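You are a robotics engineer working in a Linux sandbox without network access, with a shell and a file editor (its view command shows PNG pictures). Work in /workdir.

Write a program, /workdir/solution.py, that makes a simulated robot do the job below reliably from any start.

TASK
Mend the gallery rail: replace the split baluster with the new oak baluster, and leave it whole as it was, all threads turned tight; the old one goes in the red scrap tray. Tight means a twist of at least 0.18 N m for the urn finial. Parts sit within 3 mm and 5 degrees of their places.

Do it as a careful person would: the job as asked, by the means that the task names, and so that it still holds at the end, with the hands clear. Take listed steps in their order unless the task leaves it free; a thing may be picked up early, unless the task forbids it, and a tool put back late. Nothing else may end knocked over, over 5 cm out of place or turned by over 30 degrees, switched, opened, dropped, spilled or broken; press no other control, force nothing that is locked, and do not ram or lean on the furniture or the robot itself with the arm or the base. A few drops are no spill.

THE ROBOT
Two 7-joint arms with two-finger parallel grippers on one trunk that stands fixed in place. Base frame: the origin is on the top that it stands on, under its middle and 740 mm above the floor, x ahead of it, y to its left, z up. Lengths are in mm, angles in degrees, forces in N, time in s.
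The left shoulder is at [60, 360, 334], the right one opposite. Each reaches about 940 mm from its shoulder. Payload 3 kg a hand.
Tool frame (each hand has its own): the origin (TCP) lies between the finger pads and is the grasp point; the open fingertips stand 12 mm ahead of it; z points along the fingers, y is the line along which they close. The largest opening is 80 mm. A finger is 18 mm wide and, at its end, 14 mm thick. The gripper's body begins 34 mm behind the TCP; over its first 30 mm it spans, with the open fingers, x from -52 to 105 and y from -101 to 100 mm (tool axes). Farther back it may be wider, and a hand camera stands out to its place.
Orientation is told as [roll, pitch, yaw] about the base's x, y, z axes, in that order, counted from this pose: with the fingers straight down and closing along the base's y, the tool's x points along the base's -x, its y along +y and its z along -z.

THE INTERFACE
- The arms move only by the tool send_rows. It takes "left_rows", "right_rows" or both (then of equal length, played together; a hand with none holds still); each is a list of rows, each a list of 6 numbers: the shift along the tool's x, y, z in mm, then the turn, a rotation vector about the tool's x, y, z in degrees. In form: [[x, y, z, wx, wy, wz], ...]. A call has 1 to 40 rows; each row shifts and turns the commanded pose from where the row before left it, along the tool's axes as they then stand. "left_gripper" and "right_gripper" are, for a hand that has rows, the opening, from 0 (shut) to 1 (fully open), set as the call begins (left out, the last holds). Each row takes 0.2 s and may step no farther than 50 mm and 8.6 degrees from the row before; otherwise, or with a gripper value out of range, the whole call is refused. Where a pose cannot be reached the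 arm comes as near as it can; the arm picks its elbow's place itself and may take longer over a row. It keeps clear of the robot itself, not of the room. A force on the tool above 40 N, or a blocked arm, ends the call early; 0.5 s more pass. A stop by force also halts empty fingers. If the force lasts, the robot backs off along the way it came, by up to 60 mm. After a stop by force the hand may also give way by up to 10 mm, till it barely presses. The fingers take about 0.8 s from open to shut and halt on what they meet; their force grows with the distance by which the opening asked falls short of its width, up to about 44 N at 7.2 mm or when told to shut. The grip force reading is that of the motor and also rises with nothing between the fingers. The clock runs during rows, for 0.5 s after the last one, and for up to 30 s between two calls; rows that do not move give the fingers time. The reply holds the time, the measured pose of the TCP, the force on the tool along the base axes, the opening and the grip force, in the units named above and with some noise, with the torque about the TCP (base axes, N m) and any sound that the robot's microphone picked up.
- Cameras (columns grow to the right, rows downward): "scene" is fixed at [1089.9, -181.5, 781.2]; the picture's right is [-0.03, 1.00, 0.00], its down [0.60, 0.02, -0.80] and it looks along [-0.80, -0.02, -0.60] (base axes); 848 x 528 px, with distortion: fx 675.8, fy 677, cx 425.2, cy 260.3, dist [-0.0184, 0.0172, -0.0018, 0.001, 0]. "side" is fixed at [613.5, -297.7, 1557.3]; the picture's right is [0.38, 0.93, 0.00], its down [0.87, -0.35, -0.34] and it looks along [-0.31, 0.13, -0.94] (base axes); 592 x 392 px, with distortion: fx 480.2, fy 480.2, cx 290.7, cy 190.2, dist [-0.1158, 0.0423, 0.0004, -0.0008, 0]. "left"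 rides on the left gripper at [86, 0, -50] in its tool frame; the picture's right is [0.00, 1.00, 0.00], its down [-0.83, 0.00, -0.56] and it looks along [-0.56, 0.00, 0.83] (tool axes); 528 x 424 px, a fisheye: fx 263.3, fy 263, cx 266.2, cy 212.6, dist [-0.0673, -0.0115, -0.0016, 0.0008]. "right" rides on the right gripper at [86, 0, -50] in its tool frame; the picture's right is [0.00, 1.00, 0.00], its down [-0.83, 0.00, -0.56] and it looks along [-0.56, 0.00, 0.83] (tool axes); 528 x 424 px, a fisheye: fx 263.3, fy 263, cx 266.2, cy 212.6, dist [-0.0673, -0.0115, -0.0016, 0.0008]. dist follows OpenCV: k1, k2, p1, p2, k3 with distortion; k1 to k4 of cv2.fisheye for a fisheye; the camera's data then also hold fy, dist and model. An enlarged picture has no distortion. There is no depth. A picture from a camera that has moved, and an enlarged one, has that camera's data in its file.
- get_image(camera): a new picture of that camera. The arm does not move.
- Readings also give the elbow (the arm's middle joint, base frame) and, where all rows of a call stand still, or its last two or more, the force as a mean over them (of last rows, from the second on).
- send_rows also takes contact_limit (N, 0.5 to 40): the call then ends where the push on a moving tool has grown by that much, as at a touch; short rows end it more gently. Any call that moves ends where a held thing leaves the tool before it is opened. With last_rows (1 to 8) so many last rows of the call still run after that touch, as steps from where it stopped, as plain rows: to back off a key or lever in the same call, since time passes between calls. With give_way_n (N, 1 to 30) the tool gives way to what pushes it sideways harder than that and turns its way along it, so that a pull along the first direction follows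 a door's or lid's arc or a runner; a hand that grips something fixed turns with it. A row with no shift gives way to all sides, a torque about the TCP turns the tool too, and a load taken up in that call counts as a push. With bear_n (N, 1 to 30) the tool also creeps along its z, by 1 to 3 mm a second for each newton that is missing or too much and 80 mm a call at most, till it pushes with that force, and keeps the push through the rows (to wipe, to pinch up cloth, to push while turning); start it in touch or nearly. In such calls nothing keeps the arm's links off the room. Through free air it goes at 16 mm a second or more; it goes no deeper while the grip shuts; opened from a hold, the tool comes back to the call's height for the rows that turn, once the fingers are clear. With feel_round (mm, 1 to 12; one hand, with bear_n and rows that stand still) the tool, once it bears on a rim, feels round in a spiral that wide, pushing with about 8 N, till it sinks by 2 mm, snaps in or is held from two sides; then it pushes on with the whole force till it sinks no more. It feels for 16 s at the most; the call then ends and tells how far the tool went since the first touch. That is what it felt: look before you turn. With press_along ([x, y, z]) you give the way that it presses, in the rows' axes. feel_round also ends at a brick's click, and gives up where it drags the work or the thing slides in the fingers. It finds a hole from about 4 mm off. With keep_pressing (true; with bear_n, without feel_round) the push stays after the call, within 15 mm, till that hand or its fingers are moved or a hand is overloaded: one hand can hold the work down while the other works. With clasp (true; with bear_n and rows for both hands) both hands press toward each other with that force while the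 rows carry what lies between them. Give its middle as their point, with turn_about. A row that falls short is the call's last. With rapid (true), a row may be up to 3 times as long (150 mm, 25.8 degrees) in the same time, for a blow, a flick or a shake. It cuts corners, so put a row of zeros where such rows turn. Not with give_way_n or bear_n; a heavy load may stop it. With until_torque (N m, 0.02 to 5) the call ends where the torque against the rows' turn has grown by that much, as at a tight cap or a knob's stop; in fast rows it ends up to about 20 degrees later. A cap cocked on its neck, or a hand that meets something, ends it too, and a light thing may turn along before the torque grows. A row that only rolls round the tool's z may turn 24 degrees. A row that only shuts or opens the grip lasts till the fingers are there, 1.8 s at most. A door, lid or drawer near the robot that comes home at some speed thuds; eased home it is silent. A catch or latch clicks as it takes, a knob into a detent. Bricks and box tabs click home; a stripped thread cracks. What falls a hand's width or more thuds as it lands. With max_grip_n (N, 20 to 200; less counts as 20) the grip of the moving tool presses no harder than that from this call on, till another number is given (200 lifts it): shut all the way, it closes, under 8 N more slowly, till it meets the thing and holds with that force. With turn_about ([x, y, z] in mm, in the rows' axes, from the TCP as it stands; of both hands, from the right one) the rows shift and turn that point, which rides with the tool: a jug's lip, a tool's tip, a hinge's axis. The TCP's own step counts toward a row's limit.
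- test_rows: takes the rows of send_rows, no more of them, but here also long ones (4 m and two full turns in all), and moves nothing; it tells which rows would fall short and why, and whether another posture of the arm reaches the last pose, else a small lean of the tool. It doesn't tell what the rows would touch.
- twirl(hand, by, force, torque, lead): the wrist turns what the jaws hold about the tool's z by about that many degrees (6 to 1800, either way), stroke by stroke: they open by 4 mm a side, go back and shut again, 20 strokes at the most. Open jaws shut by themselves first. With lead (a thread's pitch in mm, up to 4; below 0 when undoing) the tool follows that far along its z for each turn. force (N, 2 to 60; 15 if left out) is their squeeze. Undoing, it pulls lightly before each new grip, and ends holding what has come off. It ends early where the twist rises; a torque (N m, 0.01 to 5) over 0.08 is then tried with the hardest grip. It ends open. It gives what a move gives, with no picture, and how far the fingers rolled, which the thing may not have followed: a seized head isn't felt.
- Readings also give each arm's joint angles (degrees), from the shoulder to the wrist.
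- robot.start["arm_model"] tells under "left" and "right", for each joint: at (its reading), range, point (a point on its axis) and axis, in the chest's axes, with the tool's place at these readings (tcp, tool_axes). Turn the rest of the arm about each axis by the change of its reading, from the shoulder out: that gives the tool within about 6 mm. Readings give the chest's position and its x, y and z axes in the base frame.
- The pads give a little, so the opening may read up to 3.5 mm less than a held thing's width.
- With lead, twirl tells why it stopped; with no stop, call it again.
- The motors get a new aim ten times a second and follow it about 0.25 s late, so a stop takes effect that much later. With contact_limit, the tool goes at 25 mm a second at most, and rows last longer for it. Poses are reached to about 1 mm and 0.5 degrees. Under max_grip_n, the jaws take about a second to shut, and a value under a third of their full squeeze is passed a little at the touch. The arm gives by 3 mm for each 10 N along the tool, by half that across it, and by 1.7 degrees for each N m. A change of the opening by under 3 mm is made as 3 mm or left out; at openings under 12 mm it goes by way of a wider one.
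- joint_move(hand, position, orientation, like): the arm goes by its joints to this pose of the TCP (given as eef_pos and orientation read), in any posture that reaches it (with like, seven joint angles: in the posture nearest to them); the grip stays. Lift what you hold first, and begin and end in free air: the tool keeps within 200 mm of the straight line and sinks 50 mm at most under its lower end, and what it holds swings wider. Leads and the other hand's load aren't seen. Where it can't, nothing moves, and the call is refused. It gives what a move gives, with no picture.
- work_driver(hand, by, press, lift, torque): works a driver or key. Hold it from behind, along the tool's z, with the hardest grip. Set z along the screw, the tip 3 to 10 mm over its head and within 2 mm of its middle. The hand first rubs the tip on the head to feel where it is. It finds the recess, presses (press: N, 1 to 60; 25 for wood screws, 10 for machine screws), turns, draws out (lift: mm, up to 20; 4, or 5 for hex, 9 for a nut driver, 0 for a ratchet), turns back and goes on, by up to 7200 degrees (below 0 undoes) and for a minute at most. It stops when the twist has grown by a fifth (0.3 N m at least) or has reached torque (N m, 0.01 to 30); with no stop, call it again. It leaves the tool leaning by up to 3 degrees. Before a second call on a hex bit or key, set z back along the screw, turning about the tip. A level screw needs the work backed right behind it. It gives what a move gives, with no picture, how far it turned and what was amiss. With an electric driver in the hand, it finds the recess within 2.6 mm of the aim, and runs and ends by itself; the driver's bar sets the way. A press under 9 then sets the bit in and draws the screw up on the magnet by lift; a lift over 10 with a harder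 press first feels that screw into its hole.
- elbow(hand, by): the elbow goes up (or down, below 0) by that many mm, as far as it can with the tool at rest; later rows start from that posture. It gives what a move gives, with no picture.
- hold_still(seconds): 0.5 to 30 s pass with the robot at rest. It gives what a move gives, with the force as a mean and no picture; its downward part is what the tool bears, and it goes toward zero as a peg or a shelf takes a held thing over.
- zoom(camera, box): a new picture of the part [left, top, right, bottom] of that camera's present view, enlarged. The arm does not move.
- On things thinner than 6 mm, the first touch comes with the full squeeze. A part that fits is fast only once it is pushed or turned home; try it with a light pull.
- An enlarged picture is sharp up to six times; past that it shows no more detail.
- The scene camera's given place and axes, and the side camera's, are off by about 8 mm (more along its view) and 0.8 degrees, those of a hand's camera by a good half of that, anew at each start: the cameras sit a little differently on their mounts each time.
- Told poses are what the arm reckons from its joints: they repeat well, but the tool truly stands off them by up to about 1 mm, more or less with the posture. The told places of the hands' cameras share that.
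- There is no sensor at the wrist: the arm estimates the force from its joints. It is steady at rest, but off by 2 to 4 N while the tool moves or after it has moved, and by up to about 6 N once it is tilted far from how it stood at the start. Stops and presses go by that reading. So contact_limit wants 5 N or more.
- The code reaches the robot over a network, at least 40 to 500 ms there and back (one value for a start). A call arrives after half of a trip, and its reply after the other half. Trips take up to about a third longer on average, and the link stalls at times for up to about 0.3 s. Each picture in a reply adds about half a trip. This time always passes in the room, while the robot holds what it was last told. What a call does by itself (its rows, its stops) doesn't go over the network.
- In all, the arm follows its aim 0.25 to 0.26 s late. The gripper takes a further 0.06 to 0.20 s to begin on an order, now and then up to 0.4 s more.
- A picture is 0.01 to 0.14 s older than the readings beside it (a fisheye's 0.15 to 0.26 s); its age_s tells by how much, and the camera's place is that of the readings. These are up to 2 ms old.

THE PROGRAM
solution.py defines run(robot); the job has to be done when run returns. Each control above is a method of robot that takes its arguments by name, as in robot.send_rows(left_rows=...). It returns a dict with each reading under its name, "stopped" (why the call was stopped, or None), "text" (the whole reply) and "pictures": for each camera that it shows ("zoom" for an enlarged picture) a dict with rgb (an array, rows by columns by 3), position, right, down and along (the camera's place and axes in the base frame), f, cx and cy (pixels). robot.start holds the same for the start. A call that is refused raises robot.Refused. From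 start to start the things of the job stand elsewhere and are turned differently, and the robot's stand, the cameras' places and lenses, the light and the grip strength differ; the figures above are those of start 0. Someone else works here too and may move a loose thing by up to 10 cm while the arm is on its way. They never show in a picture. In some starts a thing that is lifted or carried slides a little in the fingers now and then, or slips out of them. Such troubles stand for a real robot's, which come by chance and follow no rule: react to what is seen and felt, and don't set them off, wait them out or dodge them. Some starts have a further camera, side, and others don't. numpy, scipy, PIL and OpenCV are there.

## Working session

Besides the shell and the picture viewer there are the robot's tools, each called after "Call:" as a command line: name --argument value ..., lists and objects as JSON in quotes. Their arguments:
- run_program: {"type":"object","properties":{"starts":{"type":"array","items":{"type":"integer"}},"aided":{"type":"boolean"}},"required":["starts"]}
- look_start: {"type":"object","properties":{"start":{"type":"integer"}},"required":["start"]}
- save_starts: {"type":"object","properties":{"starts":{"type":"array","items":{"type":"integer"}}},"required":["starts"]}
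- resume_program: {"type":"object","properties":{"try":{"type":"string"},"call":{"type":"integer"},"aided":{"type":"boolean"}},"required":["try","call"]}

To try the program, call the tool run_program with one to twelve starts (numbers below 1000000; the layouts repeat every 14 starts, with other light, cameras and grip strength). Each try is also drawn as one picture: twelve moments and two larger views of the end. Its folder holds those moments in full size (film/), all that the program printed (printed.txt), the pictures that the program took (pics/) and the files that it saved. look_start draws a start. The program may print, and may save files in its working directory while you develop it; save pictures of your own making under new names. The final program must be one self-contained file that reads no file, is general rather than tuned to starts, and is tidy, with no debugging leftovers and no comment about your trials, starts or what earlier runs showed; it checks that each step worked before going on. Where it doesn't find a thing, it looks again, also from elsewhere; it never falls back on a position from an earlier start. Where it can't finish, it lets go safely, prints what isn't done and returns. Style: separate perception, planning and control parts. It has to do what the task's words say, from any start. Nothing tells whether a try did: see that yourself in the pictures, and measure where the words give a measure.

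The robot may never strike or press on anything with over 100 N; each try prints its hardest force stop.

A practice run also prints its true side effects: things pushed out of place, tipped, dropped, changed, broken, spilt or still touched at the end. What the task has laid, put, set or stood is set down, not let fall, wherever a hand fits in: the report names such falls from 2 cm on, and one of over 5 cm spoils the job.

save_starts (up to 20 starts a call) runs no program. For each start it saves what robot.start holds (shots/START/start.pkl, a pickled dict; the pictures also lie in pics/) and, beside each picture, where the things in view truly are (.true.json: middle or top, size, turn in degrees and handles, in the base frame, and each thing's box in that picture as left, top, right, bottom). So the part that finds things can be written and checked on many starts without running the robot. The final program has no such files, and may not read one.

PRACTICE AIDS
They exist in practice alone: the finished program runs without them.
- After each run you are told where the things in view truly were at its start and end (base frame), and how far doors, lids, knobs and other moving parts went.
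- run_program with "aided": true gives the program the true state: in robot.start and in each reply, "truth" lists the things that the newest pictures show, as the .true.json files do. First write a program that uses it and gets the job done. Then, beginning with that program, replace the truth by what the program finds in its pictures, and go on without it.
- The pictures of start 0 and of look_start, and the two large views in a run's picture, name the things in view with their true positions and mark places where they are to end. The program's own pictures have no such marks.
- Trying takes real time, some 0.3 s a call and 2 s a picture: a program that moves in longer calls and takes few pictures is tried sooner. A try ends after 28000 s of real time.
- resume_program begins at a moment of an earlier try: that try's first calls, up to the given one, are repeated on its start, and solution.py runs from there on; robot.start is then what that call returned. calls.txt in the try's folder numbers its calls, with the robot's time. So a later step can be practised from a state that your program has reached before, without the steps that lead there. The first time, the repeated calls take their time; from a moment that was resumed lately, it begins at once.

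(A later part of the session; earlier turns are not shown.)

```bash
cd /workdir; cat src/35_plan.py
```

```text
# =============================================================================
# Planning: views, grasps and places to park
# =============================================================================

APPROACH = 45.0         # the last straight stretch to a grasp
CARRY_HEIGHT = 80.0     # above all that lies loose
FINIAL_GRIP = 30.0
FINGER_ROOM = 42.0
HAND_ROOM = {"top rail": 120, "sub rail": 120, "baluster": 160, "tray": 160}   # from the middle, for a tall neighbour
LEAST_STROKE, LONGEST_STROKE = 24, 150


def viewing_pose(target, bearing, distance, lean=0.0):
    """A tool pose whose camera looks down at the target along a bearing, leaning further from the vertical by lean."""
    T = tool_down((0, 0, 0), bearing) @ turn(Y, -lean)
    sight = rotation(Y * -25) @ Z
    return shifted(T, target - apply(T, CAMERA_ON_TOOL[:3, 3] + sight * distance))


def backed(T, distance):
    return T @ pose(-Z * distance)


def raised(T, height):
    return shifted(T, Z * height)


def all_round(T, step):
    return [turn(Z, angle) @ T for angle in range(0, 360, step)]


def leaning_grasp(height, lean, short=0.0, camera_to_foot=True):
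    """On an upright part's axis at that height, the fingers leaning from it and stopping short of it."""
    return backed(pose(Z * height, rotation(Y * -lean)) @ turn(X, 180) @ turn(Z, 180 * camera_to_foot), short)


# grasps: tool poses in the part's axes, for taking it off the frame and putting it on;
# spare_grasps: further ones, for moving it about on the table; symmetry: the turn about its z that leaves it the same;
# width: what the fingers hold; play: how much wider they open; look: where the tool stands to see it, from the grasp;
# pins: its points that have to meet the frame; entry: how high over its seat they meet it
Handling = namedtuple("Handling", "grasps spare_grasps symmetry width play look pins entry")
RAIL_GRASPS = all_round(tool_down(Z * 15.5, 0) @ turn(Y, 12), 180)
RAIL_LOOK, RAIL_PINS = pose((70, 0, -150)), [X * x for x in STUDS]
SPARE_RAIL_GRASPS = [T for lean in (-20, 25, 40) for T in all_round(tool_down(Z * 16, 0) @ turn(Y, lean), 180)]
END_TO_END = [leaning_grasp(28, 90, 4) @ turn(Z, side) @ turn(Y, lean) for side in (-90, 90) for lean in (0, 25, 45)]
HANDLING = {
    "finial": Handling(all_round(tool_down(Z * FINIAL_GRIP, 0), 30),
                       [leaning_grasp(30, lean, 7, side) for lean, side in (
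                           (36, True), (62, False), (65, True), (90, True), (90, False), (115, False), (135, False))]
                       + END_TO_END,
                       30, 34, 22, pose(-Z * 70), [Z * 0], STUD_TOP - FINIAL_SEAT),
    "top rail": Handling(RAIL_GRASPS, SPARE_RAIL_GRASPS,
                         180, 51, 23, RAIL_LOOK, RAIL_PINS, STUD_TOP - TOP_RAIL_SEAT),
    "sub rail": Handling(RAIL_GRASPS + all_round(tool_down(Z * 14, 0), 180), SPARE_RAIL_GRASPS,
                         180, 40, 24, RAIL_LOOK, RAIL_PINS, STUD_TOP - POST_TOP),
    "baluster": Handling([T for lean in (55, 48) for T in all_round(leaning_grasp(123, lean, 8), 90)],
                         [T for height in (123, 20) for lean, side in ((55, True), (90, True), (90, False), (125, False))
                          for T in all_round(leaning_grasp(height, lean, 7, side), 90)],
                         90, 22, 9, pose(-Z * 90), [Z * 0], BASE_TOP - BALUSTER_SEAT),
}


def handling(part):
    return HANDLING[part.kind.name]


def width_held(part, grasp):
    end_to_end = abs(grasp[2, 1]) > 0.7
    return 2 * part.kind.boxes.half[0, 2] if end_to_end else handling(part).width


def opening_for(part, grasp):
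    return width_held(part, grasp) + handling(part).play


def is_rail(part):
    return part.kind is TOP_RAIL_KIND or part.kind is SUB_RAIL_KIND


def turns_of(part, T, least_step=0):
    """The poses that look the same as T."""
    return [T @ spin for spin in all_round(pose(), max(handling(part).symmetry, least_step))]


def way_in(part, T):
    """From where the part is looked at to its grasp T."""
    return [T @ handling(part).look, backed(T, APPROACH), T]


def way_out(part, T, on_frame):
    """From the grasp T into free air."""
    if not on_frame:
        return [raised(T, CARRY_HEIGHT)]
    if part.kind is BALUSTER_KIND:
        return [raised(T, 26), shifted(T, Z * 62 - unit(T[:3, 2] * [1, 1, 0]) * 70)]
    return [raised(T, handling(part).entry + 30)]


def parking_gap(part, other):
    """Room to leave between two parts on the table, so that the fingers get at either."""
    return 60 if any(thing.kind is BALUSTER_KIND for thing in (part, other)) else FINGER_ROOM


Goal = namedtuple("Goal", "places merit")   # the places of a goal differ only in how the part is turned
Access = namedtuple("Access", "place postures score rolls")
Transfer = namedtuple("Transfer", "arm grasp pick drop")


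class Dispatcher:
    """Chooses the arm, the grasp and the goal for moving a part."""

    def __init__(self, planner):
        self.planner, self.scene = planner, planner.scene

    def seat(self, part):
        """A rail goes back the way round that it was, if it can."""
        return [Goal([Place(T, self.scene.frame)], -5.0 * (is_rail(part) and T[0, 0] < 0))
                for T in turns_of(part, part.seat)]

    def scrap_places(self):
        return [Goal([Place(T, self.scene.tray) for T in turns_of(self.scene.split, spot @ resting.pose)], merit)
                for y, yaw, merit in ((0, 0, 0), (15, 0, -0.5), (-15, 0, -0.5), (0, 18, -1), (0, -18, -1))
                for spot in [flat_pose(0, y, TRAY_FLOOR, yaw)] for resting in BALUSTER_KIND.restings]

    def parking(self, part):
        """Places where a part can wait. The best for the sub rail is on the top rail."""
        scene, below = self.scene, self.scene.top_rail
        room = np.minimum(room_inside(scene.table.bare) - 12, scene.table.inside - 22)
        for other in scene.standing([part]):
            if other.base is not scene.frame:
                room = np.minimum(room, scene.footprint([other]) - parking_gap(part, other))
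                if part.kind is FINIAL_KIND:
                    room = np.minimum(room, np.linalg.norm(GRID - other.middle, axis=-1) - HAND_ROOM.get(other.kind.name, 0))
        goals = []
        for rank, (size, restings) in enumerate(resting_sizes(part.kind).items()):
            goals += [Goal([Place(T) for resting in restings for T in turns_of(part, spot @ resting, 60)], merit - 10 * rank)
                      for spot, merit in self.spots(room, *size[:2], part.middle)]
        if part is scene.sub_rail and below.base is None and not below.lost and np.allclose(below.pose[2], [0, 0, 1, 0], atol=1):
            goals.append(Goal([Place(T, below) for T in turns_of(part, pose(Z * (FINIAL_SEAT - TOP_RAIL_SEAT)))], 8))
        return goals

    def spots(self, room, length, width, origin, count=30):
        """Different flat poses at which a rectangle has room, each with its merit, the best first."""
        centres = GRID[::2, ::2][room[::2, ::2] > width / 2]
        yaws = np.arange(0, 180, 5 if length > width else 180)
        points = np.array(list(product(np.linspace(-length, length, 13) / 2, (-width / 2, 0, width / 2), [0])))
        spare = np.transpose([on_grid(room, centres[:, None] + apply(turn(Z, yaw), points)).min(1) for yaw in yaws])
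        merit = (np.minimum(spare, 50) / 50 + np.minimum(self.scene.table.depth(centres), 200)[:, None] / 200
                 + (np.minimum(centres[:, 0], 200) / 200 - np.linalg.norm((centres - origin)[:, :2], axis=1) / 400)[:, None])
        merit[spare < 0] = -np.inf
        found = []
        while len(found) < count and np.isfinite(merit).any():
            i, j = np.unravel_index(np.argmax(merit), merit.shape)
            found.append((flat_pose(*centres[i], yaws[j]), merit[i, j]))
            alike = np.abs((yaws - yaws[j] + 90) % 180 - 90) < 20
            merit[np.ix_(np.linalg.norm(centres - centres[i], axis=1) < 55, alike)] = -np.inf
        return found

    def parking_with_room_left(self, part):
        """The same, but for a finial first the places that keep room for the rails."""
        scene, roomy = self.scene, []
        if part.kind is FINIAL_KIND and scene.top_rail.base is scene.frame:
            with suppress(Trouble):
                stand_in = Part(scene.top_rail.name, TOP_RAIL_KIND)
                stand_in.put(self.transfer(scene.top_rail, self.parking(scene.top_rail)).drop.place.pose)
                scene.parts.append(stand_in)
                roomy = self.parking(part)
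                scene.parts.pop()
        return [Goal(places, merit + 5) for places, merit in roomy] + self.parking(part)

    def stopovers(self, part, goals):
        """Parking places for a part that cannot go to its goal at once, first those from where it can."""
        onward = [(arm, grasp) for arm in self.planner.arms.values() for grasp in handling(part).grasps
                  if self.drops(arm, part, grasp, goals, None, 1)]
        found = []
        for places, merit in self.parking(part):
            usable = len(found) < 8 and [place for place in places
                                         if any(self.access(arm, part, place, grasp) for arm, grasp in onward)]
            found += [Goal(usable, merit + 20)] if usable else []
        return found + [Goal(places, merit + self.planner.random.uniform(0, 3)) for places, merit in self.parking(part)]

    def access(self, arm, part, place, grasp, near=None):
        """How the arm gets to a part at a place and away with it, or None. At a thread it needs room to roll."""
        T, on_frame = place.pose @ grasp, place.base is self.scene.frame
        skip, opening = [part] + self.scene.lying_on(part), opening_for(part, grasp)
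        reaches = self.planner.reaches(arm, way_in(part, T) + way_out(part, T, on_frame), opening, skip, 2.5,
                                       near, part.kind.boxes.at(inverse(grasp)), 2)
        found = [Access(place, postures, score, (0, 0)) for postures, score in reaches]
        if found and on_frame and part.kind is FINIAL_KIND:
            found = found[::len(found) // 12 + 1]
            ranges = self.planner.roll_ranges(arm, [access.postures[2] for access in found], opening, skip)
            found = [access._replace(score=access.score + 1.5 * np.log(min(np.ptp(rolls), LONGEST_STROKE) / 60), rolls=rolls)
                     for access, rolls in zip(found, ranges) if np.ptp(rolls) >= LEAST_STROKE]
        return max(found, key=lambda access: access.score, default=None)

    def picks(self, part, grasps):
        """Arms and grasps that get at a part where it is, the best first."""
        found = [(arm, grasp, self.access(arm, part, part, grasp)) for arm in self.planner.arms.values() for grasp in grasps]
        return sorted((pick for pick in found if pick[2]), key=lambda pick: -pick[2].score)

    def drops(self, arm, part, grasp, goals, near, enough=5):
        """Ways to bring a part that is held by this grasp to one of the goals, the best first.

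        A rail is awkward to swing round, so that counts against a place.
        """
        found = []
        for places, merit in sorted(goals, key=lambda goal: -goal.merit):
            ways = []
            for access in filter(None, (self.access(arm, part, place, grasp, near) for place in places)):
                swing = is_rail(part) * angle_between(access.place.pose[:3, 0], part.pose[:3, 0])
                ways.append(access._replace(score=access.score + merit - swing / 60))
            found += sorted(ways, key=lambda access: -access.score)[:1]
            if len(found) == enough:
                break
        return sorted(found, key=lambda access: -access.score)

    def transfer(self, part, goals):
        """The best way to take a part up and to bring it to one of the goals."""
        grasps, options = handling(part).grasps, []
        if self.scene.frame not in [part.base] + [goal.places[0].base for goal in goals]:
            grasps = grasps + handling(part).spare_grasps
        for arm, grasp, pick in self.picks(part, grasps):
            if part.kind is not FINIAL_KIND or not part.base or sum(option.arm is arm for option in options) < 4:
                options += [Transfer(arm, grasp, pick, drop)
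                            for drop in self.drops(arm, part, grasp, goals, pick.postures[-1])]
        options.sort(key=lambda option: -option.pick.score - option.drop.score)
        for attempts, option in product((400, 2000), options[:8]):
            with suppress(Trouble):
                self.planner.route(option.arm, option.pick.postures[-1], option.drop.postures[-1],
                                   width_held(part, option.grasp), part.kind.boxes.at(inverse(option.grasp)),
                                   [part] + self.scene.lying_on(part), True, attempts)
                return option
        raise Trouble(f"no way to move the {part.name}")
```

```bash
cd /workdir; cat src/40_control.py src/45_scout.py
```

```text
# =============================================================================
# Control
# =============================================================================

STILL = [0.0] * 6
WIGGLE = np.array([1.5, 1.5, -2.0, 0.5, 0.5, 1.2])


class Link:
    """Passes calls to the robot and keeps its newest readings."""

    def __init__(self, robot):
        self.robot = robot
        self.readings = dict(robot.start)
        self.hands = {name: Hand(self, name) for name in HANDS}

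    def call(self, control, **arguments):
        try:
            reply = getattr(self.robot, control)(**arguments)
        except self.robot.Refused as refusal:
            if "like" in arguments:
                arm = self.hands[arguments["hand"]].arm
                arm.refused = np.r_[arm.refused, [arguments["like"]]]
            raise Refusal(f"{control} was refused: {refusal}")
        self.readings.update(reply)
        for hand in self.hands.values():
            hand.arm.q = hand.read("joint angles")
        return reply


class Hand:
    """One arm with its gripper and camera.

    aim: the pose that it has been told to take; way_back: poses that lead from there into free air
    """

    def __init__(self, link, name):
        self.link, self.name = link, name
        start = link.readings
        picture = start["pictures"][name]
        self.mount = Mount(View(picture, Mount()).tool[:3, 3] - self.read("eef_pos"))
        self.calibrated = False
        self.first_view = View(picture, self.mount)
        self.arm = Arm(name, start["arm_model"][name], pose(start["chest position"], np.transpose(start["chest axes"])))
        self.aim = self.pose
        self.at_rest = True
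        self.opening = FULL_OPENING
        self.way_back = []

    def read(self, what):
        return np.array(self.link.readings[f"{self.name}_{what}"], float)

    @property
    def pose(self):
        axes = Rotation.from_euler("xyz", self.read("orientation"), degrees=True).as_matrix()
        return pose(self.read("eef_pos"), axes @ FINGERS_DOWN)

    @property
    def width(self):
        return float(self.read("gripper_width"))

    def error(self):
        """From where the tool is to where it should be, in its own axes."""
        return untwist(inverse(self.pose) @ self.aim)

    def send(self, rows, **options):
        """Plays rows. Tells whether they ended early at the touch that was asked for."""
        rows = np.round(rows, 4).tolist()
        self.at_rest = not np.any(rows[-1])
        for first in range(0, len(rows), 40):
            stopped = self.link.call("send_rows", **{f"{self.name}_rows": rows[first:first + 40]}, **options)["stopped"]
            if stopped:
                self.aim = self.pose
                if "as much as was asked" not in stopped:
                    raise Trouble(f"the {self.name} hand was stopped: {stopped}")
                return True
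        return False

    def line(self, target, step=25.0, swing=6.0, trim=0.0, **options):
        """Goes straight to a pose, taking out that share of the present error. Tells whether a touch ended it."""
        way = [self.aim] + interpolate(self.aim, target, step, swing)
        rows = [untwist(inverse(a) @ b) for a, b in zip(way, way[1:])]
        rows[0] += trim * np.clip(self.error(), -2, 2)
        if self.send(rows, **options):
            return True
        self.aim = target
        error = self.error()
        if np.linalg.norm(error[:3]) > 12 or np.linalg.norm(error[3:]) > 5:
            self.aim = self.pose
            raise Trouble(f"the {self.name} arm fell short")
        return False

    def glide(self, target, limit=9):
        """Goes straight to a pose where nothing should be in the way."""
        if self.line(target, step=5, contact_limit=limit):
            raise Trouble(f"something is in the way of the {self.name} hand")

    def lower(self, target):
        """Goes slowly down to a pose or to a touch; tells whether it touched. A stop well short is tried again."""
        touched = self.line(target, step=2, contact_limit=6)
        if touched and self.pose[2, 3] - target[2, 3] > 5.5:
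            self.aim = raised(target, self.pose[2, 3] - target[2, 3])
            self.send([STILL])
            touched = self.line(target, step=1, contact_limit=7)
        return touched

    def back_out(self):
        if self.way_back and angle_between(self.aim[:3, 0], self.way_back[0][:3, 0]) > 10:
            self.roll_to(pose(self.aim[:3, 3], self.way_back[0][:3, :3]))
        while self.way_back:
            self.glide(self.way_back[0], 15)
            del self.way_back[0]

    def roll(self, angle, opening=None, rise=0.0):
        """Rolls round the fingers' axis, having set them to an opening first, if one is given."""
        count = int(abs(angle) / 20) + 1
        rows = [[0, 0, 0, 0, 0, angle / count]] * count + [[0, 0, -rise, 0, 0, 0]] * bool(rise)
        if opening is None:
            self.send(rows)
        else:
            self.send([STILL] + rows, **{f"{self.name}_gripper": opening / FULL_OPENING})
        self.aim = backed(self.aim @ turn(Z, angle), rise)

    def room_to_roll(self, angle, ahead=0.0):
        """How much of a roll the arm can make with some to spare, from that far ahead along the fingers."""
        step = np.copysign(4.0, angle)
        rows = [[0, 0, float(ahead), 0, 0, 0]] + [[0, 0, 0, 0, 0, float(step)]] * min(int(angle / step) + 2, 39)
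        short = re.search(r"row (\d+)", self.link.call("test_rows", **{f"{self.name}_rows": rows})["text"])
        return step * np.clip(int(short[1]) - 3, 0, angle / step) if short else angle

    def roll_to(self, target):
        """Rolls round the fingers' axis to the target's side, then goes to it."""
        self.roll(heading(self.aim[:3, :3].T @ target[:3, 0]))
        self.line(target, trim=0.6)

    def settle(self, points, tolerance=0.3, tries=12):
        """Shakes off the joints' friction till these points of the tool stand over where they should."""
        for attempt in range(tries):
            miss = (apply(self.pose, points) - apply(self.aim, points))[:, :2]
            if np.linalg.norm(miss, axis=1).max() < tolerance + 0.04 * attempt:
                break
            self.send([WIGGLE, untwist(inverse(twist(WIGGLE))) + 0.5 * np.clip(self.error(), -2, 2), STILL])

    def follow(self, postures):
        """Moves by the joints through postures, in steps short enough to keep to the planned way."""
        for goal in postures:
            ends = self.arm.tool_at([self.arm.q, goal])[:, :3, 3]
            count = int(max(np.abs(goal - self.arm.q)[:6].max() / 45, abs(goal - self.arm.q)[6] / 90,
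                            np.linalg.norm(ends[1] - ends[0]) / 200)) + 1
            for q in np.linspace(self.arm.q, goal, count + 1)[1:]:
                T = self.arm.tool_at(q)[0]
                angles = Rotation.from_matrix(T[:3, :3] @ FINGERS_DOWN).as_euler("xyz", degrees=True)
                stopped = self.link.call("joint_move", hand=self.name, position=T[:3, 3].tolist(),
                                         orientation=angles.tolist(), like=q.tolist())["stopped"]
                self.aim, self.at_rest = self.pose if stopped else T, False
                if stopped:
                    raise Trouble(f"the {self.name} arm was stopped: {stopped}")

    def open(self, width):
        self.opening = width
        if abs(width - self.width) > 2:
            self.send([STILL], **{f"{self.name}_gripper": min(width / FULL_OPENING, 1.0)})

    def close(self, force=200):
        self.send([STILL, STILL], max_grip_n=force, **{f"{self.name}_gripper": 0.0})

    def grips(self, part):
        return -4 < self.width - width_held(part, inverse(part.offset)) < 2.5 and self.read("grip_force") > 5

    def twirl(self, angle, torque):
        """One stroke down a thread. Gives why it ended early, if it did."""
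        reply = self.link.call("twirl", hand=self.name, by=float(angle), lead=THREAD_PITCH, force=40, torque=torque)
        self.aim, self.at_rest = self.pose, True
        return reply["stopped"] or ""

    def twist_felt(self):
        """The torque against a forward roll."""
        return -self.read("moment") @ self.pose[:3, 2]

    def cover(self):
        boxes = hand_boxes(self.width)
        return solid(Boxes(*(a[[0, -4, -3, -2, -1]] for a in (boxes.centre, boxes.axes, boxes.half))), 0.8)

    def picture(self, control, **arguments):
        if not self.at_rest:
            self.send([STILL])
        picture, = self.link.call(control, camera=self.name, **arguments)["pictures"].values()
        return View(picture, self.mount, self.cover())

    def look(self):
        return self.picture("get_image")

    def close_ups(self, shape, others, margin):
        """Enlarged pictures of where the shape is expected."""
        expected = copy(self.first_view)
        expected.tool, expected.cover = self.pose, self.cover()
        return [self.picture("zoom", box=box) for box in zoom_boxes(expected, shape, others, margin)]


class Body:
    """Both arms, moved on planned ways. While one works, the other rests."""

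    def __init__(self, robot, scene):
        self.hands, self.scene = Link(robot).hands, scene
        self.planner = Planner({name: hand.arm for name, hand in self.hands.items()}, scene)

    def held(self, hand):
        return next((part for part in self.scene.parts if part.base is hand), None)

    def other(self, hand):
        return next(other for other in self.hands.values() if other is not hand)

    def travel(self, hand, q):
        part = self.held(hand)
        load = part.kind.boxes.at(part.offset) if part else Boxes()
        for _ in range(3):
            with suppress(Refusal):
                return hand.follow(self.planner.route(hand.arm, hand.arm.q, q, hand.width, load))
        raise Refusal(f"the {hand.name} arm cannot get there")

    def rest(self, hand):
        q = self.planner.rest_posture(hand.arm)
        if np.abs(q - hand.arm.q).max() > 8:
            self.travel(hand, q)

    def visit(self, hand, poses):
        """Goes to the first of these poses that it can reach; tells whether there was one."""
        for T in poses:
            for reach in self.planner.reaches(hand.arm, [T], hand.width, margin=TRAVEL_MARGIN)[:1]:
                self.rest(self.other(hand))
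                with suppress(Refusal):
                    self.travel(hand, reach.postures[0])
                    return True
        return False


# =============================================================================
# Control: looking for parts and measuring them
# =============================================================================

SURVEY = np.array([(400, 250, 0), (300, -50, 0), (100, -150, 0), (-50, 150, 0)], float)
AROUND = np.array([(0, 0, 0), (110, 110, 0), (-110, 110, 0), (0, -150, 0)], float)
GALLERY_SLABS = [(394, 48, 176), (400, 62, 20)]
SHAFT = np.outer(np.arange(14, 128, 2), Z)
ROUGH_MATCH, GOOD_MATCH = 0.4, 0.55
FINE_SPREAD = np.array([1.5, 1.5, 1.5, 0.6, 0.6, 1.2])
FRAME_SPREAD = (4, 4, 1, 0.15, 0.15, 1.2)
HELD_SPREAD = (4, 0.5, 4, 0.5, 5, 0.5)


def level_with(part, T):
    """The middle of a part at pose T, with z up and x the way that it is longest."""
    boxes = part.kind.boxes
    longest = T[:3, np.argmax(boxes.half.max(0))]
    return flat_pose(*apply(T, boxes.centre.mean(0)), heading(longest))


def misplacement(part, A, B):
    """How far a part's corners lie apart between two of its poses."""
    corners = part.kind.boxes.centre[0] + part.kind.boxes.half[0] * CORNERS
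    return np.linalg.norm(apply(A, corners) - apply(B, corners), axis=1).max()


def poses_over(part, T):
    """Tool poses from which to see a loose part at pose T, the best first."""
    level = level_with(part, T)
    return [viewing_pose(level[:3, 3], heading(level[:3, 0]) + side, far)
            for far in (280, 380, 500) for side in (90, -90, 45, -45, 135, -135, 0, 180)]


class Scout:
    """Keeps the scene up to date with the hands' cameras."""

    def __init__(self, body):
        self.body, self.scene = body, body.scene
        self.views = []

    def overview(self, hand, targets):
        """Pictures of places on the table from high up."""
        views = []
        for target in targets:
            away = heading(target - hand.arm.foot)
            if self.body.visit(hand, [viewing_pose(target, away + side, 540) for side in (180, 135, -135, 90, -90, 0)]):
                views.append(hand.look())
        return views

    def explore(self, hand):
        """Gets to know the table, the gallery with its split baluster, the new one and the tray."""
        scene = self.scene
        self.views += self.overview(hand, SURVEY)
        scene.table.map(self.views)
        self.find_gallery(self.views)
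        whole, enlarged = self.calibrate(hand)
        self.views += whole
        scene.table.map(self.views)
        split = self.find_split(enlarged)
        for part in (scene.tray, scene.new):
            if not self.recognise(hand, part, self.views):
                self.search(part)
        scene.mark_clutter([arm.foot for arm in self.body.planner.arms.values()])
        scene.split, scene.new.seat, split.name = split, split.seat, "split baluster"

    def find_gallery(self, views):
        scene = self.scene
        slabs = GALLERY_SLABS[scene.top_rail.base is not scene.frame:]
        fits = [fit_pose([view], scene.assembly(), guess, (8, 8, 4, 0.6, 0.6, 3))
                for guess in outline_candidates(views, "wood", slabs, scene.table.inside > 0) for view in views]
        fits = [fit for fit in fits if fit.match > 0.45]
        if not fits:
            raise Trouble("the gallery is not in sight")
        T = max(fits, key=lambda fit: fit.match * min(fit.count, 300)).pose
        if scene.frame.offset is not None and T[:3, 0] @ scene.frame.pose[:3, 0] < 0:
            T = T @ turn(Z, 180)
        scene.frame.note(flat_pose(*T[:2, 3], 0, heading(T[:3, 0])))

    def calibrate(self, hand):
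        """Measures where the camera sits on the tool, by looking at the gallery from several sides.

        Gives the whole and the enlarged pictures that it took.
        """
        scene, sightings, whole, enlarged = self.scene, [], [], []
        shape, others = scene.assembly(), scene.screens([scene.frame] + scene.seated())
        target, yaw = apply(scene.frame.pose, Z * 110), heading(scene.frame.pose[:3, 0])
        for bearing, lean in ((90, 15), (45, 0), (315, 0), (270, 15), (225, 0), (135, 0)):
            if not self.body.visit(hand, [viewing_pose(target, yaw + bearing, far, lean) for far in (330, 390)]):
                continue
            whole.append(hand.look())
            rough = fit_pose(whole[-1:], shape, scene.frame.pose, (7, 7, 5, 0.6, 0.6, 1.5), others)
            views = hand.close_ups(shape.at(rough.pose), others, 3)
            fit = fit_pose(views, shape, rough.pose, (2, 2, 2, 0.6, 0.6, 0.6), others)
            if fit.match > GOOD_MATCH:
                sightings.append((views[0].tool, hand.mount.pose, fit))
                enlarged += views
        if len(sightings) < 3:
            raise Trouble(f"the {hand.name} camera could not be calibrated")
        hand.mount.pose, frame = solve_mount(sightings)
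        scene.frame.note(frame)
        hand.calibrated = True
        return whole, enlarged

    def taped(self, part, views):
        """How plainly a band of blue tape shows on a baluster, from 0 to 1."""
        shares = share_of_colour(views, apply(part.pose, SHAFT), "blue", self.scene.screens([part]))
        return ndimage.uniform_filter1d(shares, 3).max()

    def find_split(self, views):
        marks = [self.taped(baluster, views) for baluster in self.scene.balusters]
        second, best = sorted(marks)[-2:]
        if best < second + 0.2:
            raise Trouble("no baluster is marked as split")
        return self.scene.balusters[np.argmax(marks)]

    def recognise(self, hand, part, views):
        """Picks a loose part out in these views and makes sure of it from close by. Tells whether it did."""
        scene, kind = self.scene, part.kind
        known = [other for other in scene.standing([part, scene.tray]) if not other.lost]
        others = solid(scene.boxes([other for other in scene.parts if other not in known]))
        allowed = (scene.table.inside > 0) & (scene.footprint(known) > 0)
        candidates = []
        for size, restings in resting_sizes(kind).items():
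            for spot in outline_candidates(views, kind.colour, [size], allowed, others):
                guesses = [spot @ resting for resting in restings]
                fits = [fit_pose(views, kind.shape, guess, (5, 5, 0.05, 0.05, 0.05, 5), others, spot) for guess in guesses]
                candidates.append((max(fit.match for fit in fits), [fit.pose for fit in fits]))
        for match, guesses in sorted(candidates, key=lambda candidate: -candidate[0])[:3]:
            if match > 0.25 and self.body.visit(hand, poses_over(part, guesses[0])):
                close, level = hand.close_ups(kind.shape.at(guesses[0]), others, 12), level_with(part, guesses[0])
                fits = [fit_pose(close, kind.shape, guess, (4, 4, 0.05, 0.05, 0.05, 3), others, level) for guess in guesses]
                fit = max(fits, key=lambda fit: fit.match)
                if fit.match > GOOD_MATCH:
                    part.note(fit.pose)
                    return True
        return False

    def search(self, part):
        """Looks for a lost part round where it was, then all over the table, with either hand."""
        rounds = [SURVEY] if part.offset is None else [part.middle * [1, 1, 0] + AROUND, SURVEY]
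        for hand in sorted(self.body.hands.values(), key=lambda hand: not hand.calibrated):
            for targets in rounds:
                views = self.overview(hand, targets)
                if part is self.scene.frame:
                    return self.find_gallery(views)
                if not hand.calibrated:
                    self.calibrate(hand)
                if self.recognise(hand, part, views):
                    return
        raise Trouble(f"the {part.name} was not found")

    def sight(self, hand, shape, guess, spread, others, pivot):
        """Fits a shape in the whole picture, then in enlarged parts of it. Gives its pose and those, or None."""
        fit = fit_pose([hand.look()], shape, guess, spread, others, pivot)
        if fit.match > ROUGH_MATCH:
            views = hand.close_ups(shape.at(fit.pose), others, 3)
            fit = fit_pose(views, shape, fit.pose, np.minimum(spread, FINE_SPREAD), others,
                           fit.pose @ inverse(guess) @ pivot)
            if fit.match > GOOD_MATCH:
                return fit.pose, views
        return None, []

    def measure(self, hand, part):
        """Measures a loose part, or the frame that bears it, from where the hand is. Gives the pictures."""
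        scene, held = self.scene, self.body.held(hand)
        blind = held.kind.shape.blank().at(held.pose) if held else Shape()
        if scene.frame in (part, part.base):
            part, shape, spread = scene.frame, scene.assembly(), FRAME_SPREAD
            others, pivot = scene.screens([part] + scene.seated()), part.pose
        else:
            shape, spread = part.kind.shape, (3, 3, 0.05, 0.05, 0.05, 2)
            others, pivot = scene.screens([part]), level_with(part, part.pose)
        T, views = self.sight(hand, shape, part.pose, spread, others + blind, pivot)
        if T is None:
            part.lose()
            raise Trouble(f"the {part.name} is not where it was")
        part.note(T)
        return views

    def confirm(self, hand, part):
        """Makes sure at a glance that a part is still where it is taken to be."""
        unscrewed = part.kind is FINIAL_KIND and part.base is self.scene.frame and not part.tight
        spread = (1.5, 1.5, 3 if unscrewed else 0.05, 0.05, 0.05, 0.5)
        fit = fit_pose([hand.look()], part.kind.shape, part.pose, spread, self.scene.screens([part]),
                       level_with(part, part.pose))
        if fit.match < ROUGH_MATCH or misplacement(part, fit.pose, part.pose) > (9 if unscrewed else 4):
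            if part.base is None:
                part.lose()
            raise Trouble(f"the {part.name} is not where it was")

    def measure_held(self, hand, part):
        """Measures how a part lies between the fingers."""
        if not hand.grips(part):
            raise Trouble(f"the {part.name} has left the fingers")
        for spread in (HELD_SPREAD, np.multiply(HELD_SPREAD, [3, 1, 3, 1, 3, 1])):
            T, _ = self.sight(hand, part.kind.shape, part.pose, spread, self.scene.screens(), hand.pose)
            if T is not None:
                return part.note(T)
        raise Trouble(f"the {part.name} does not lie properly in the fingers")

    def stays_down(self, hand, part):
        """Whether the frame has stayed on the table while a finial was lifted off it."""
        scene, seat = self.scene, self.scene.frame.pose @ part.seat
        fit = fit_pose([hand.look()], scene.assembly(), scene.frame.pose, (2, 2, 6, 0.2, 0.8, 0.5),
                       FINIAL.blank().at(part.pose), seat)
        return fit.match > ROUGH_MATCH and (fit.pose @ part.seat)[2, 3] < seat[2, 3] + 5

    def stud_foot(self, hand, part):
        """Where the stud for a held finial comes out of the top rail."""
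        scene, seat = self.scene, self.scene.frame.pose @ part.seat
        shape = STUD.at(pose(-Z * FINIAL_SEAT)) + hole(circle(3.55, 0))
        others = FINIAL.blank().at(part.pose) + TOP_RAIL.blank().at(scene.top_rail.pose)
        views = hand.close_ups(turned((15, 0), (15, 1)).at(seat), others, 3)
        fit = fit_pose(views, shape, seat, (1.5, 1.5, 0.02, 0.02, 0.02, 0.01), others)
        return (fit.pose if fit.match > GOOD_MATCH else seat)[:3, 3]

    def inspect(self):
        """Looks at the mended gallery from the side and into the tray, and notes what is out of place."""
        scene = self.scene
        target, yaw = apply(scene.frame.pose, Z * 120), heading(scene.frame.pose[:3, 0])
        hand = self.post([viewing_pose(target, yaw + bearing, far, lean) for lean in (25, 12) for far in (330, 400)
                          for bearing in (90, 270, 65, 115, 245, 295)])
        views = self.measure(hand, scene.frame)
        for part in scene.seated():
            fit = fit_pose(views, part.kind.shape, part.pose, (0.3, 0.3, 3, 0.3, 0.5, 0.01), scene.screens([part]))
            if fit.count > 30 and (fit.match < ROUGH_MATCH or misplacement(part, fit.pose, part.pose) > 2.5):
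                part.astray = True
        hand = self.post(poses_over(scene.tray, scene.tray.pose))
        self.measure(hand, scene.tray)
        self.measure(hand, scene.split)

    def post(self, poses):
        """Brings a calibrated hand to one of these poses, and gives that hand."""
        for hand in self.body.hands.values():
            if hand.calibrated and self.body.visit(hand, poses):
                return hand
        raise Trouble("there is no place to look from")
```

```bash
cd /workdir; cat src/47_joiner.py src/50_job.py src/25_scene.py
```

```text
# =============================================================================
# Control: handling the parts
# =============================================================================

SQUARED_BY_PADS = np.array([1, 0, 1, 0, 1, 0])
MOST_TURNS = 10
SNUG, TIGHT, TIGHT_ENOUGH = 0.3, 0.33, 0.24   # N m


class Joiner:
    """Takes parts up, sets them down, fits them and turns their threads."""

    def __init__(self, body, scout):
        self.body, self.scout, self.scene = body, scout, body.scene

    def look_at(self, hand, part, access):
        """Goes to where an access begins and measures the part there, which has to be about where it was."""
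        self.body.rest(self.body.other(hand))
        self.body.travel(hand, access.postures[0])
        before = part.pose
        self.scout.measure(hand, part)
        if misplacement(part, before, part.pose) > 12:
            raise Trouble(f"the {part.name} has been moved")

    def approach(self, hand, part, grasp, access):
        """Brings the open fingers round a part."""
        hand.open(opening_for(part, grasp))
        self.look_at(hand, part, access)
        _, near, T = way_in(part, part.pose @ grasp)
        hand.line(near, trim=0.6)
        self.scout.confirm(hand, part)
        hand.way_back = [near]
        hand.glide(T)
        hand.settle([X * 20, -X * 20], 0.4)

    def seize(self, hand, part, grasp):
        offset, base = part.offset, part.base
        miss = untwist(inverse(hand.pose) @ part.pose @ grasp)
        hand.close()
        part.put(twist(miss * SQUARED_BY_PADS) @ inverse(grasp), hand)
        if not hand.grips(part):
            part.put(offset, base)
            raise Trouble(f"the fingers did not get the {part.name}")

    def take(self, hand, part, grasp, access):
        on_frame = part.base is self.scene.frame
        self.approach(hand, part, grasp, access)
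        out = way_out(part, hand.aim, on_frame)
        if on_frame and part.kind is FINIAL_KIND:
            self.unscrew(hand, part, grasp, access)
        else:
            self.seize(hand, part, grasp)
        part.astray = False
        hand.way_back = out
        hand.back_out()
        self.scout.measure_held(hand, part)

    def bring(self, hand, part, access):
        """Carries a held part to its place, and leaves it there."""
        scene, place = self.scene, access.place
        if place.base not in (None, scene.frame):
            self.look_at(hand, place.base, access)
        self.body.travel(hand, access.postures[-1])
        if place.base is not scene.frame:
            self.set_down(hand, part, place)
        elif part.kind is FINIAL_KIND:
            self.screw_on(hand, part, access)
        else:
            self.fit_in(hand, part, place)
        self.leave(hand, part)

    def leave(self, hand, part):
        hand.open(opening_for(part, inverse(part.pose) @ hand.aim))
        hand.way_back = hand.way_back[-1:] if part.tight else [backed(hand.aim, APPROACH)]
        hand.back_out()
        self.scout.confirm(hand, part)

    def set_down(self, hand, part, place):
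        self.scout.measure_held(hand, part)
        T = place.pose @ inverse(part.offset)
        hand.line(raised(T, 45), trim=0.6)
        hand.way_back = way_out(part, T, False)
        hand.glide(raised(T, 8))
        if not hand.lower(raised(T, -4)) or abs(hand.pose[2, 3] - T[2, 3]) > 4:
            raise Trouble(f"the {part.name} did not come to rest where it should")
        part.put(place.pose)

    def fit_in(self, hand, part, place):
        """Lowers a baluster into its mortise, or a rail over the studs."""
        pins, entry = handling(part).pins, handling(part).entry
        for _ in range(3):
            self.scout.measure_held(hand, part)
            if part.kind is BALUSTER_KIND:
                self.scout.measure(hand, self.scene.frame)
            T = place.pose @ inverse(part.offset)
            for above in way_out(part, T, True)[::-1]:
                hand.line(above, trim=0.6)
            hand.way_back = way_out(part, T, True)
            hand.glide(raised(T, entry + 5))
            hand.settle(apply(part.offset, pins))
            if self.sinks(hand, part, place, T, entry - 8) and self.sinks(hand, part, place, T, 0):
                return part.put(place.offset, self.scene.frame)
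            hand.back_out()
        raise Trouble(f"the {part.name} does not go into its place")

    def sinks(self, hand, part, place, T, height):
        """Lowers a held part to a height over its seat; tells whether it got there squarely."""
        hand.lower(raised(T, height or -3))
        self.scout.measure_held(hand, part)
        pins = handling(part).pins
        return np.abs(apply(part.pose, pins) - apply(raised(place.pose, height), pins)).max() < 3

    def stroke(self, hand, access, ahead=0.0):
        """The rolls from the planned grasp at which a forward stroke at a finial begins and ends."""
        low, high = (hand.room_to_roll(roll, ahead) for roll in access.rolls)
        length = min(high - low, LONGEST_STROKE)
        if length < LEAST_STROKE / 2:
            raise Trouble("there is no room to turn the finial")
        first = np.clip(-length / 2, low, high - length)
        return first, first + length

    def unscrew(self, hand, part, grasp, access):
        """From open fingers round a finial to holding it just over its stud."""
        first, last = self.stroke(hand, access)
        roll = travel = 0.0
        part.tight = False
        hand.open(handling(part).width + 14)
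        for needed in THREAD_LENGTH + THREAD_PITCH * np.array([0.6, 2.5, 5]):
            while travel < needed:
                risen = hand.aim[2, 3] - FINIAL_SEAT - FINIAL_GRIP
                hand.roll(last - roll, hand.opening, min(travel, THREAD_LENGTH) - risen)
                hand.roll(first - last, 0)
                roll, travel = first, travel + THREAD_PITCH * (last - first) / 360
            hand.roll(-roll, hand.opening)
            roll, T = 0.0, hand.aim
            hand.settle([Z * 0], 0.5)
            hand.close()
            part.put(inverse(grasp), hand)
            hand.way_back = [raised(T, 30)]
            if not hand.line(raised(T, 11), step=3, contact_limit=12) and self.scout.stays_down(hand, part):
                return
            part.put(part.seat, self.scene.frame)
            hand.line(T, step=3)
        raise Trouble("the finial does not come off")

    def screw_on(self, hand, part, access):
        self.scout.measure_held(hand, part)
        if angle_between(part.offset[:3, 2], -Z) > 3 or np.hypot(*part.offset[:2, 3]) > 2.5:
            raise Trouble("the finial sits askew in the fingers")
        self.scout.measure(hand, self.scene.frame)
        foot, entry = self.scout.stud_foot(hand, part), handling(part).entry
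        first, last = self.stroke(hand, access, hand.aim[2, 3] - foot[2] - FINIAL_GRIP - entry / 2)
        on_axis = tool_down(foot + Z * FINIAL_GRIP, heading(-hand.aim[:3, 0]))
        T = pose(foot, on_axis[:3, :3]) @ pose(-part.offset[:3, 3])
        hand.way_back = way_out(part, T, True)
        hand.line(raised(T, entry + 6), trim=0.6)
        hand.settle([part.offset[:3, 3]])
        if not hand.lower(raised(T, entry - 5)):
            raise Trouble("the finial did not meet its stud")
        part.put(part.seat, self.scene.frame)
        hand.roll(first)
        self.tighten(hand, part, raised(on_axis, THREAD_LENGTH) @ turn(Z, first), last - first)

    def retighten(self, hand, part, grasp, access):
        self.approach(hand, part, grasp, access)
        first, last = self.stroke(hand, access)
        hand.roll(first)
        self.tighten(hand, part, hand.aim, last - first)
        self.leave(hand, part)

    def tighten(self, hand, part, start, length):
        """Turns a finial down its thread, by strokes that each begin at the pose start, and tries how tight it is."""
        depth = start[2, 3] - FINIAL_SEAT - FINIAL_GRIP
        for turned_so_far in np.arange(length, MOST_TURNS * 360, length):
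            ending = hand.twirl(length, SNUG)
            hand.roll_to(raised(start, -(depth if ending else min(THREAD_PITCH * turned_so_far / 360, depth))))
            if ending:
                break
        if "twist" not in ending:
            part.astray = True
            raise Trouble("the finial does not come tight")
        part.tight = self.twist_borne(hand, min(length, 30)) > TIGHT_ENOUGH
        if not part.tight:
            raise Trouble("the finial is not tight yet")

    def twist_borne(self, hand, most_roll):
        """Turns on in small steps with a light grip; gives the highest twist that the thread took."""
        idle = hand.twist_felt()
        hand.close(25)
        idle, felt = (idle + hand.twist_felt()) / 2, [0.0]
        most = 0.0
        while 2 * len(felt) <= most_roll and most < TIGHT:
            hand.roll(2)
            hand.send([STILL])
            felt.append(hand.twist_felt() - idle)
            most = max(most, np.mean(felt[-2:]))
        return most


# =============================================================================
# The job
# =============================================================================

MOST_SETBACKS = 25


class Job:
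    """Does whatever step the state of the scene calls for, till none is left."""

    def __init__(self, robot):
        self.scene = Scene()
        self.body = Body(robot, self.scene)
        self.dispatcher = Dispatcher(self.body.planner)
        self.scout = Scout(self.body)
        self.joiner = Joiner(self.body, self.scout)
        self.inspected = False
        self.setbacks = 0

    def next_step(self):
        """What is due, as its name and a function that does it, or None when all is done."""
        scene, body, dispatcher = self.scene, self.body, self.dispatcher
        if scene.split is None:
            return "find the parts", lambda: self.scout.explore(body.hands[HANDS[self.setbacks % 2]])
        for hand in body.hands.values():
            if body.held(hand):
                return f"put the {body.held(hand).name} aside", lambda: self.put_aside(hand)
        for part in scene.parts:
            if part.lost:
                return f"find the {part.name}", lambda: self.scout.search(part)
        missing = sorted((part for part in scene.loose() if part.seat is not None and part is not scene.split),
                         key=lambda part: part.seat[2, 3])
        wrong = [part for part in scene.seated() if part.astray or part is scene.split]
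        lowest = min((part.seat[2, 3] for part in wrong + missing), default=np.inf)
        in_the_way = wrong + [part for part in scene.seated() if part.seat[2, 3] > lowest]
        part = max(in_the_way, key=lambda part: part.seat[2, 3], default=scene.split)
        if part is not scene.split:
            return f"take off the {part.name}", lambda: self.move(part, dispatcher.parking_with_room_left(part))
        if not scene.in_tray(part):
            return f"scrap the {part.name}", lambda: self.move(part, dispatcher.scrap_places())
        for part in scene.finials:
            if part.base is scene.frame and not part.tight:
                return "tighten the finial", lambda: self.retighten(part)
        for part in missing:
            return f"fit the {part.name}", lambda: self.move(part, dispatcher.seat(part))
        if not self.inspected:
            return "check the result", self.inspect
        return None

    def ready(self, arm):
        """The hand of an arm, its camera calibrated."""
        hand = self.body.hands[arm.name]
        if not hand.calibrated:
            self.scout.calibrate(hand)
        return hand

    def move(self, part, goals):
        """Brings a part to one of the goals or, where that cannot be done in one go, to a better place on the table."""
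        self.inspected = False
        try:
            arm, grasp, pick, drop = self.dispatcher.transfer(part, goals)
        except Trouble:
            self.setbacks += 1
            arm, grasp, pick, drop = self.dispatcher.transfer(part, self.dispatcher.stopovers(part, goals))
        hand = self.ready(arm)
        if drop.place.base is self.scene.frame and is_rail(part):
            self.joiner.look_at(hand, self.scene.frame, drop)
        self.joiner.take(hand, part, grasp, pick)
        self.joiner.bring(hand, part, drop)

    def put_aside(self, hand):
        part = self.body.held(hand)
        drops = self.dispatcher.drops(hand.arm, part, inverse(part.offset), self.dispatcher.parking(part), hand.arm.q)
        if not drops:
            raise Trouble(f"no place for the {part.name}")
        self.joiner.bring(hand, part, drops[0])

    def retighten(self, part):
        for arm, grasp, pick in self.dispatcher.picks(part, handling(part).grasps):
            return self.joiner.retighten(self.ready(arm), part, grasp, pick)
        raise Trouble("no way to get at the finial")

    def inspect(self):
        self.scout.inspect()
        self.inspected = True

    def recover(self):
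        """Brings both hands into free air after a step has gone wrong."""
        for hand in self.body.hands.values():
            part = self.body.held(hand)
            if part and not hand.grips(part):
                part.lose()
            with suppress(Trouble):
                if not self.body.held(hand):
                    hand.open(hand.opening)
                hand.back_out()
            hand.way_back = []

    def work(self):
        while self.setbacks < MOST_SETBACKS:
            step = self.next_step()
            if step is None:
                return
            try:
                print(f"Step: {step[0]}")
                step[1]()
            except Trouble as trouble:
                print(f"Setback: {trouble}")
                self.setbacks += 1
                self.recover()

    def finish(self):
        """Leaves the hands empty and clear, and tells how the job stands."""
        for hand in self.body.hands.values():
            with suppress(Trouble):
                if self.body.held(hand):
                    self.put_aside(hand)
            self.recover()
            with suppress(Trouble):
                self.body.rest(hand)
        step = self.next_step()
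        print(f"Not done. Still to do, first of all: {step[0]}" if step else "The gallery rail is mended.")


def run(robot):
    job = Job(robot)
    job.work()
    job.finish()


# =============================================================================
# Perception: what is known of the scene
# =============================================================================

CLUTTER_HEIGHT = 280.0


class Scene:
    """The parts of the job, the table, and whatever else stands on it."""

    def __init__(self):
        self.table = Table()
        self.clutter = Boxes.spanning((-500, 950, -800, 800, 0, CLUTTER_HEIGHT))
        self.frame = Part("gallery base", FRAME_KIND)
        self.balusters = [Part("baluster", BALUSTER_KIND, flat_pose(x, 0, BALUSTER_SEAT)) for x in MORTISES]
        self.sub_rail = Part("sub rail", SUB_RAIL_KIND, flat_pose(0, 0, POST_TOP))
        self.top_rail = Part("top rail", TOP_RAIL_KIND, flat_pose(0, 0, TOP_RAIL_SEAT))
        self.finials = [Part("finial", FINIAL_KIND, flat_pose(x, 0, FINIAL_SEAT)) for x in STUDS]
        self.new = Part("new baluster", BALUSTER_KIND)
        self.tray = Part("scrap tray", TRAY_KIND)
        self.split = None
        self.parts = [self.frame, *self.balusters, self.sub_rail, self.top_rail, *self.finials, self.new, self.tray]
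        for part in self.parts:
            if part.seat is not None:
                part.put(part.seat, self.frame)

    def seated(self):
        return [part for part in self.parts if part.base is self.frame]

    def loose(self):
        return [part for part in self.parts if part.base is None and part.offset is not None]

    def standing(self, skip=()):
        """The parts with a known place, apart from those in a hand."""
        seated = self.seated() if self.frame.offset is not None else []
        return [part for part in self.loose() + seated if part not in skip]

    def lying_on(self, part):
        """What has to come off before this part can be taken."""
        if part.base is not self.frame:
            return []
        return [other for other in self.seated() if other.seat[2, 3] > part.seat[2, 3]]

    def in_tray(self, part):
        if part.base is not None or part.offset is None or self.tray.offset is None:
            return False
        return (np.abs(apply(inverse(self.tray.pose), part.middle)) < [80, 50, 40]).all()

    def assembly(self, skip=()):
        """The frame with all that sits in it, as one shape."""
        return sum((part.kind.shape.at(part.offset) for part in self.seated() if part not in skip), FRAME)

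    def screens(self, skip=()):
        """The parts as obstacles to the view. The tray is open, so it hides nothing."""
        return sum((part.kind.shape.blank().at(part.pose) for part in self.standing(skip) if part is not self.tray),
                   Shape())

    def boxes(self, skip=()):
        return sum((part.kind.boxes.at(part.pose) for part in self.standing(skip)), Boxes())

    def obstacles(self, skip=()):
        return self.boxes(skip) + self.clutter

    def footprint(self, parts):
        """Distance of each grid cell from these parts, seen from above."""
        mask = np.zeros(GRID.shape[:2], np.uint8)
        for part in parts:
            boxes = part.kind.boxes.at(part.pose)
            corners = boxes.centre[:, None] + (boxes.half[:, None] * CORNERS) @ boxes.axes.transpose(0, 2, 1)
            cells = np.rint((corners.reshape(-1, 3) - GRID[0, 0])[:, 1::-1] / CELL).astype(np.int32)
            cv2.fillConvexPoly(mask, cv2.convexHull(cells), 1)
        return ndimage.distance_transform_edt(mask == 0) * CELL if mask.any() else np.full(mask.shape, 1000.0)

    def mark_clutter(self, feet):
        """Takes every patch of the table that is neither bare nor explained for a tall obstacle."""
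        table = self.table
        near_parts = self.footprint(self.standing())
        near_robot = np.min([np.linalg.norm(GRID - foot, axis=-1) for foot in feet], 0) < 150
        near_robot |= np.linalg.norm(GRID, axis=-1) < 100
        unknown = ~table.bare & (table.inside > 10) & (near_parts > 70) & ~near_robot
        unknown = ndimage.binary_opening(unknown, iterations=3)
        table.bare |= (near_parts < 30) & (table.inside > 0) & ~near_robot
        spans = []
        for column in range(0, unknown.shape[1] - 10, 10):
            for rows, in ndimage.find_objects(ndimage.label(unknown[:, column:column + 10].any(1))[0]):
                columns = column + np.flatnonzero(unknown[rows, column:column + 10].any(0))
                low, high = GRID[rows.start, columns[0]], GRID[rows.stop - 1, columns[-1]]
                spans.append((low[0], high[0], low[1], high[1], 0, CLUTTER_HEIGHT))
        self.clutter = Boxes.spanning(*spans)

    def nearest_work(self, foot):
        """The end of the gallery that lies nearest to an arm's foot."""
        if self.frame.offset is None:
            return X * 250
        ends = apply(self.frame.pose, [X * x for x in STUDS])
        return ends[np.argmin(np.linalg.norm(ends - foot, axis=1))]

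    def within_room(self, points):
        """Not negative where a hand is over the table or high in front of the robot."""
        x, y, z = points.T
        high = np.minimum.reduce([z - 350, x, 720 - x, 520 - np.abs(y)])
        return np.maximum(self.table.depth(points) + 100, high)
```

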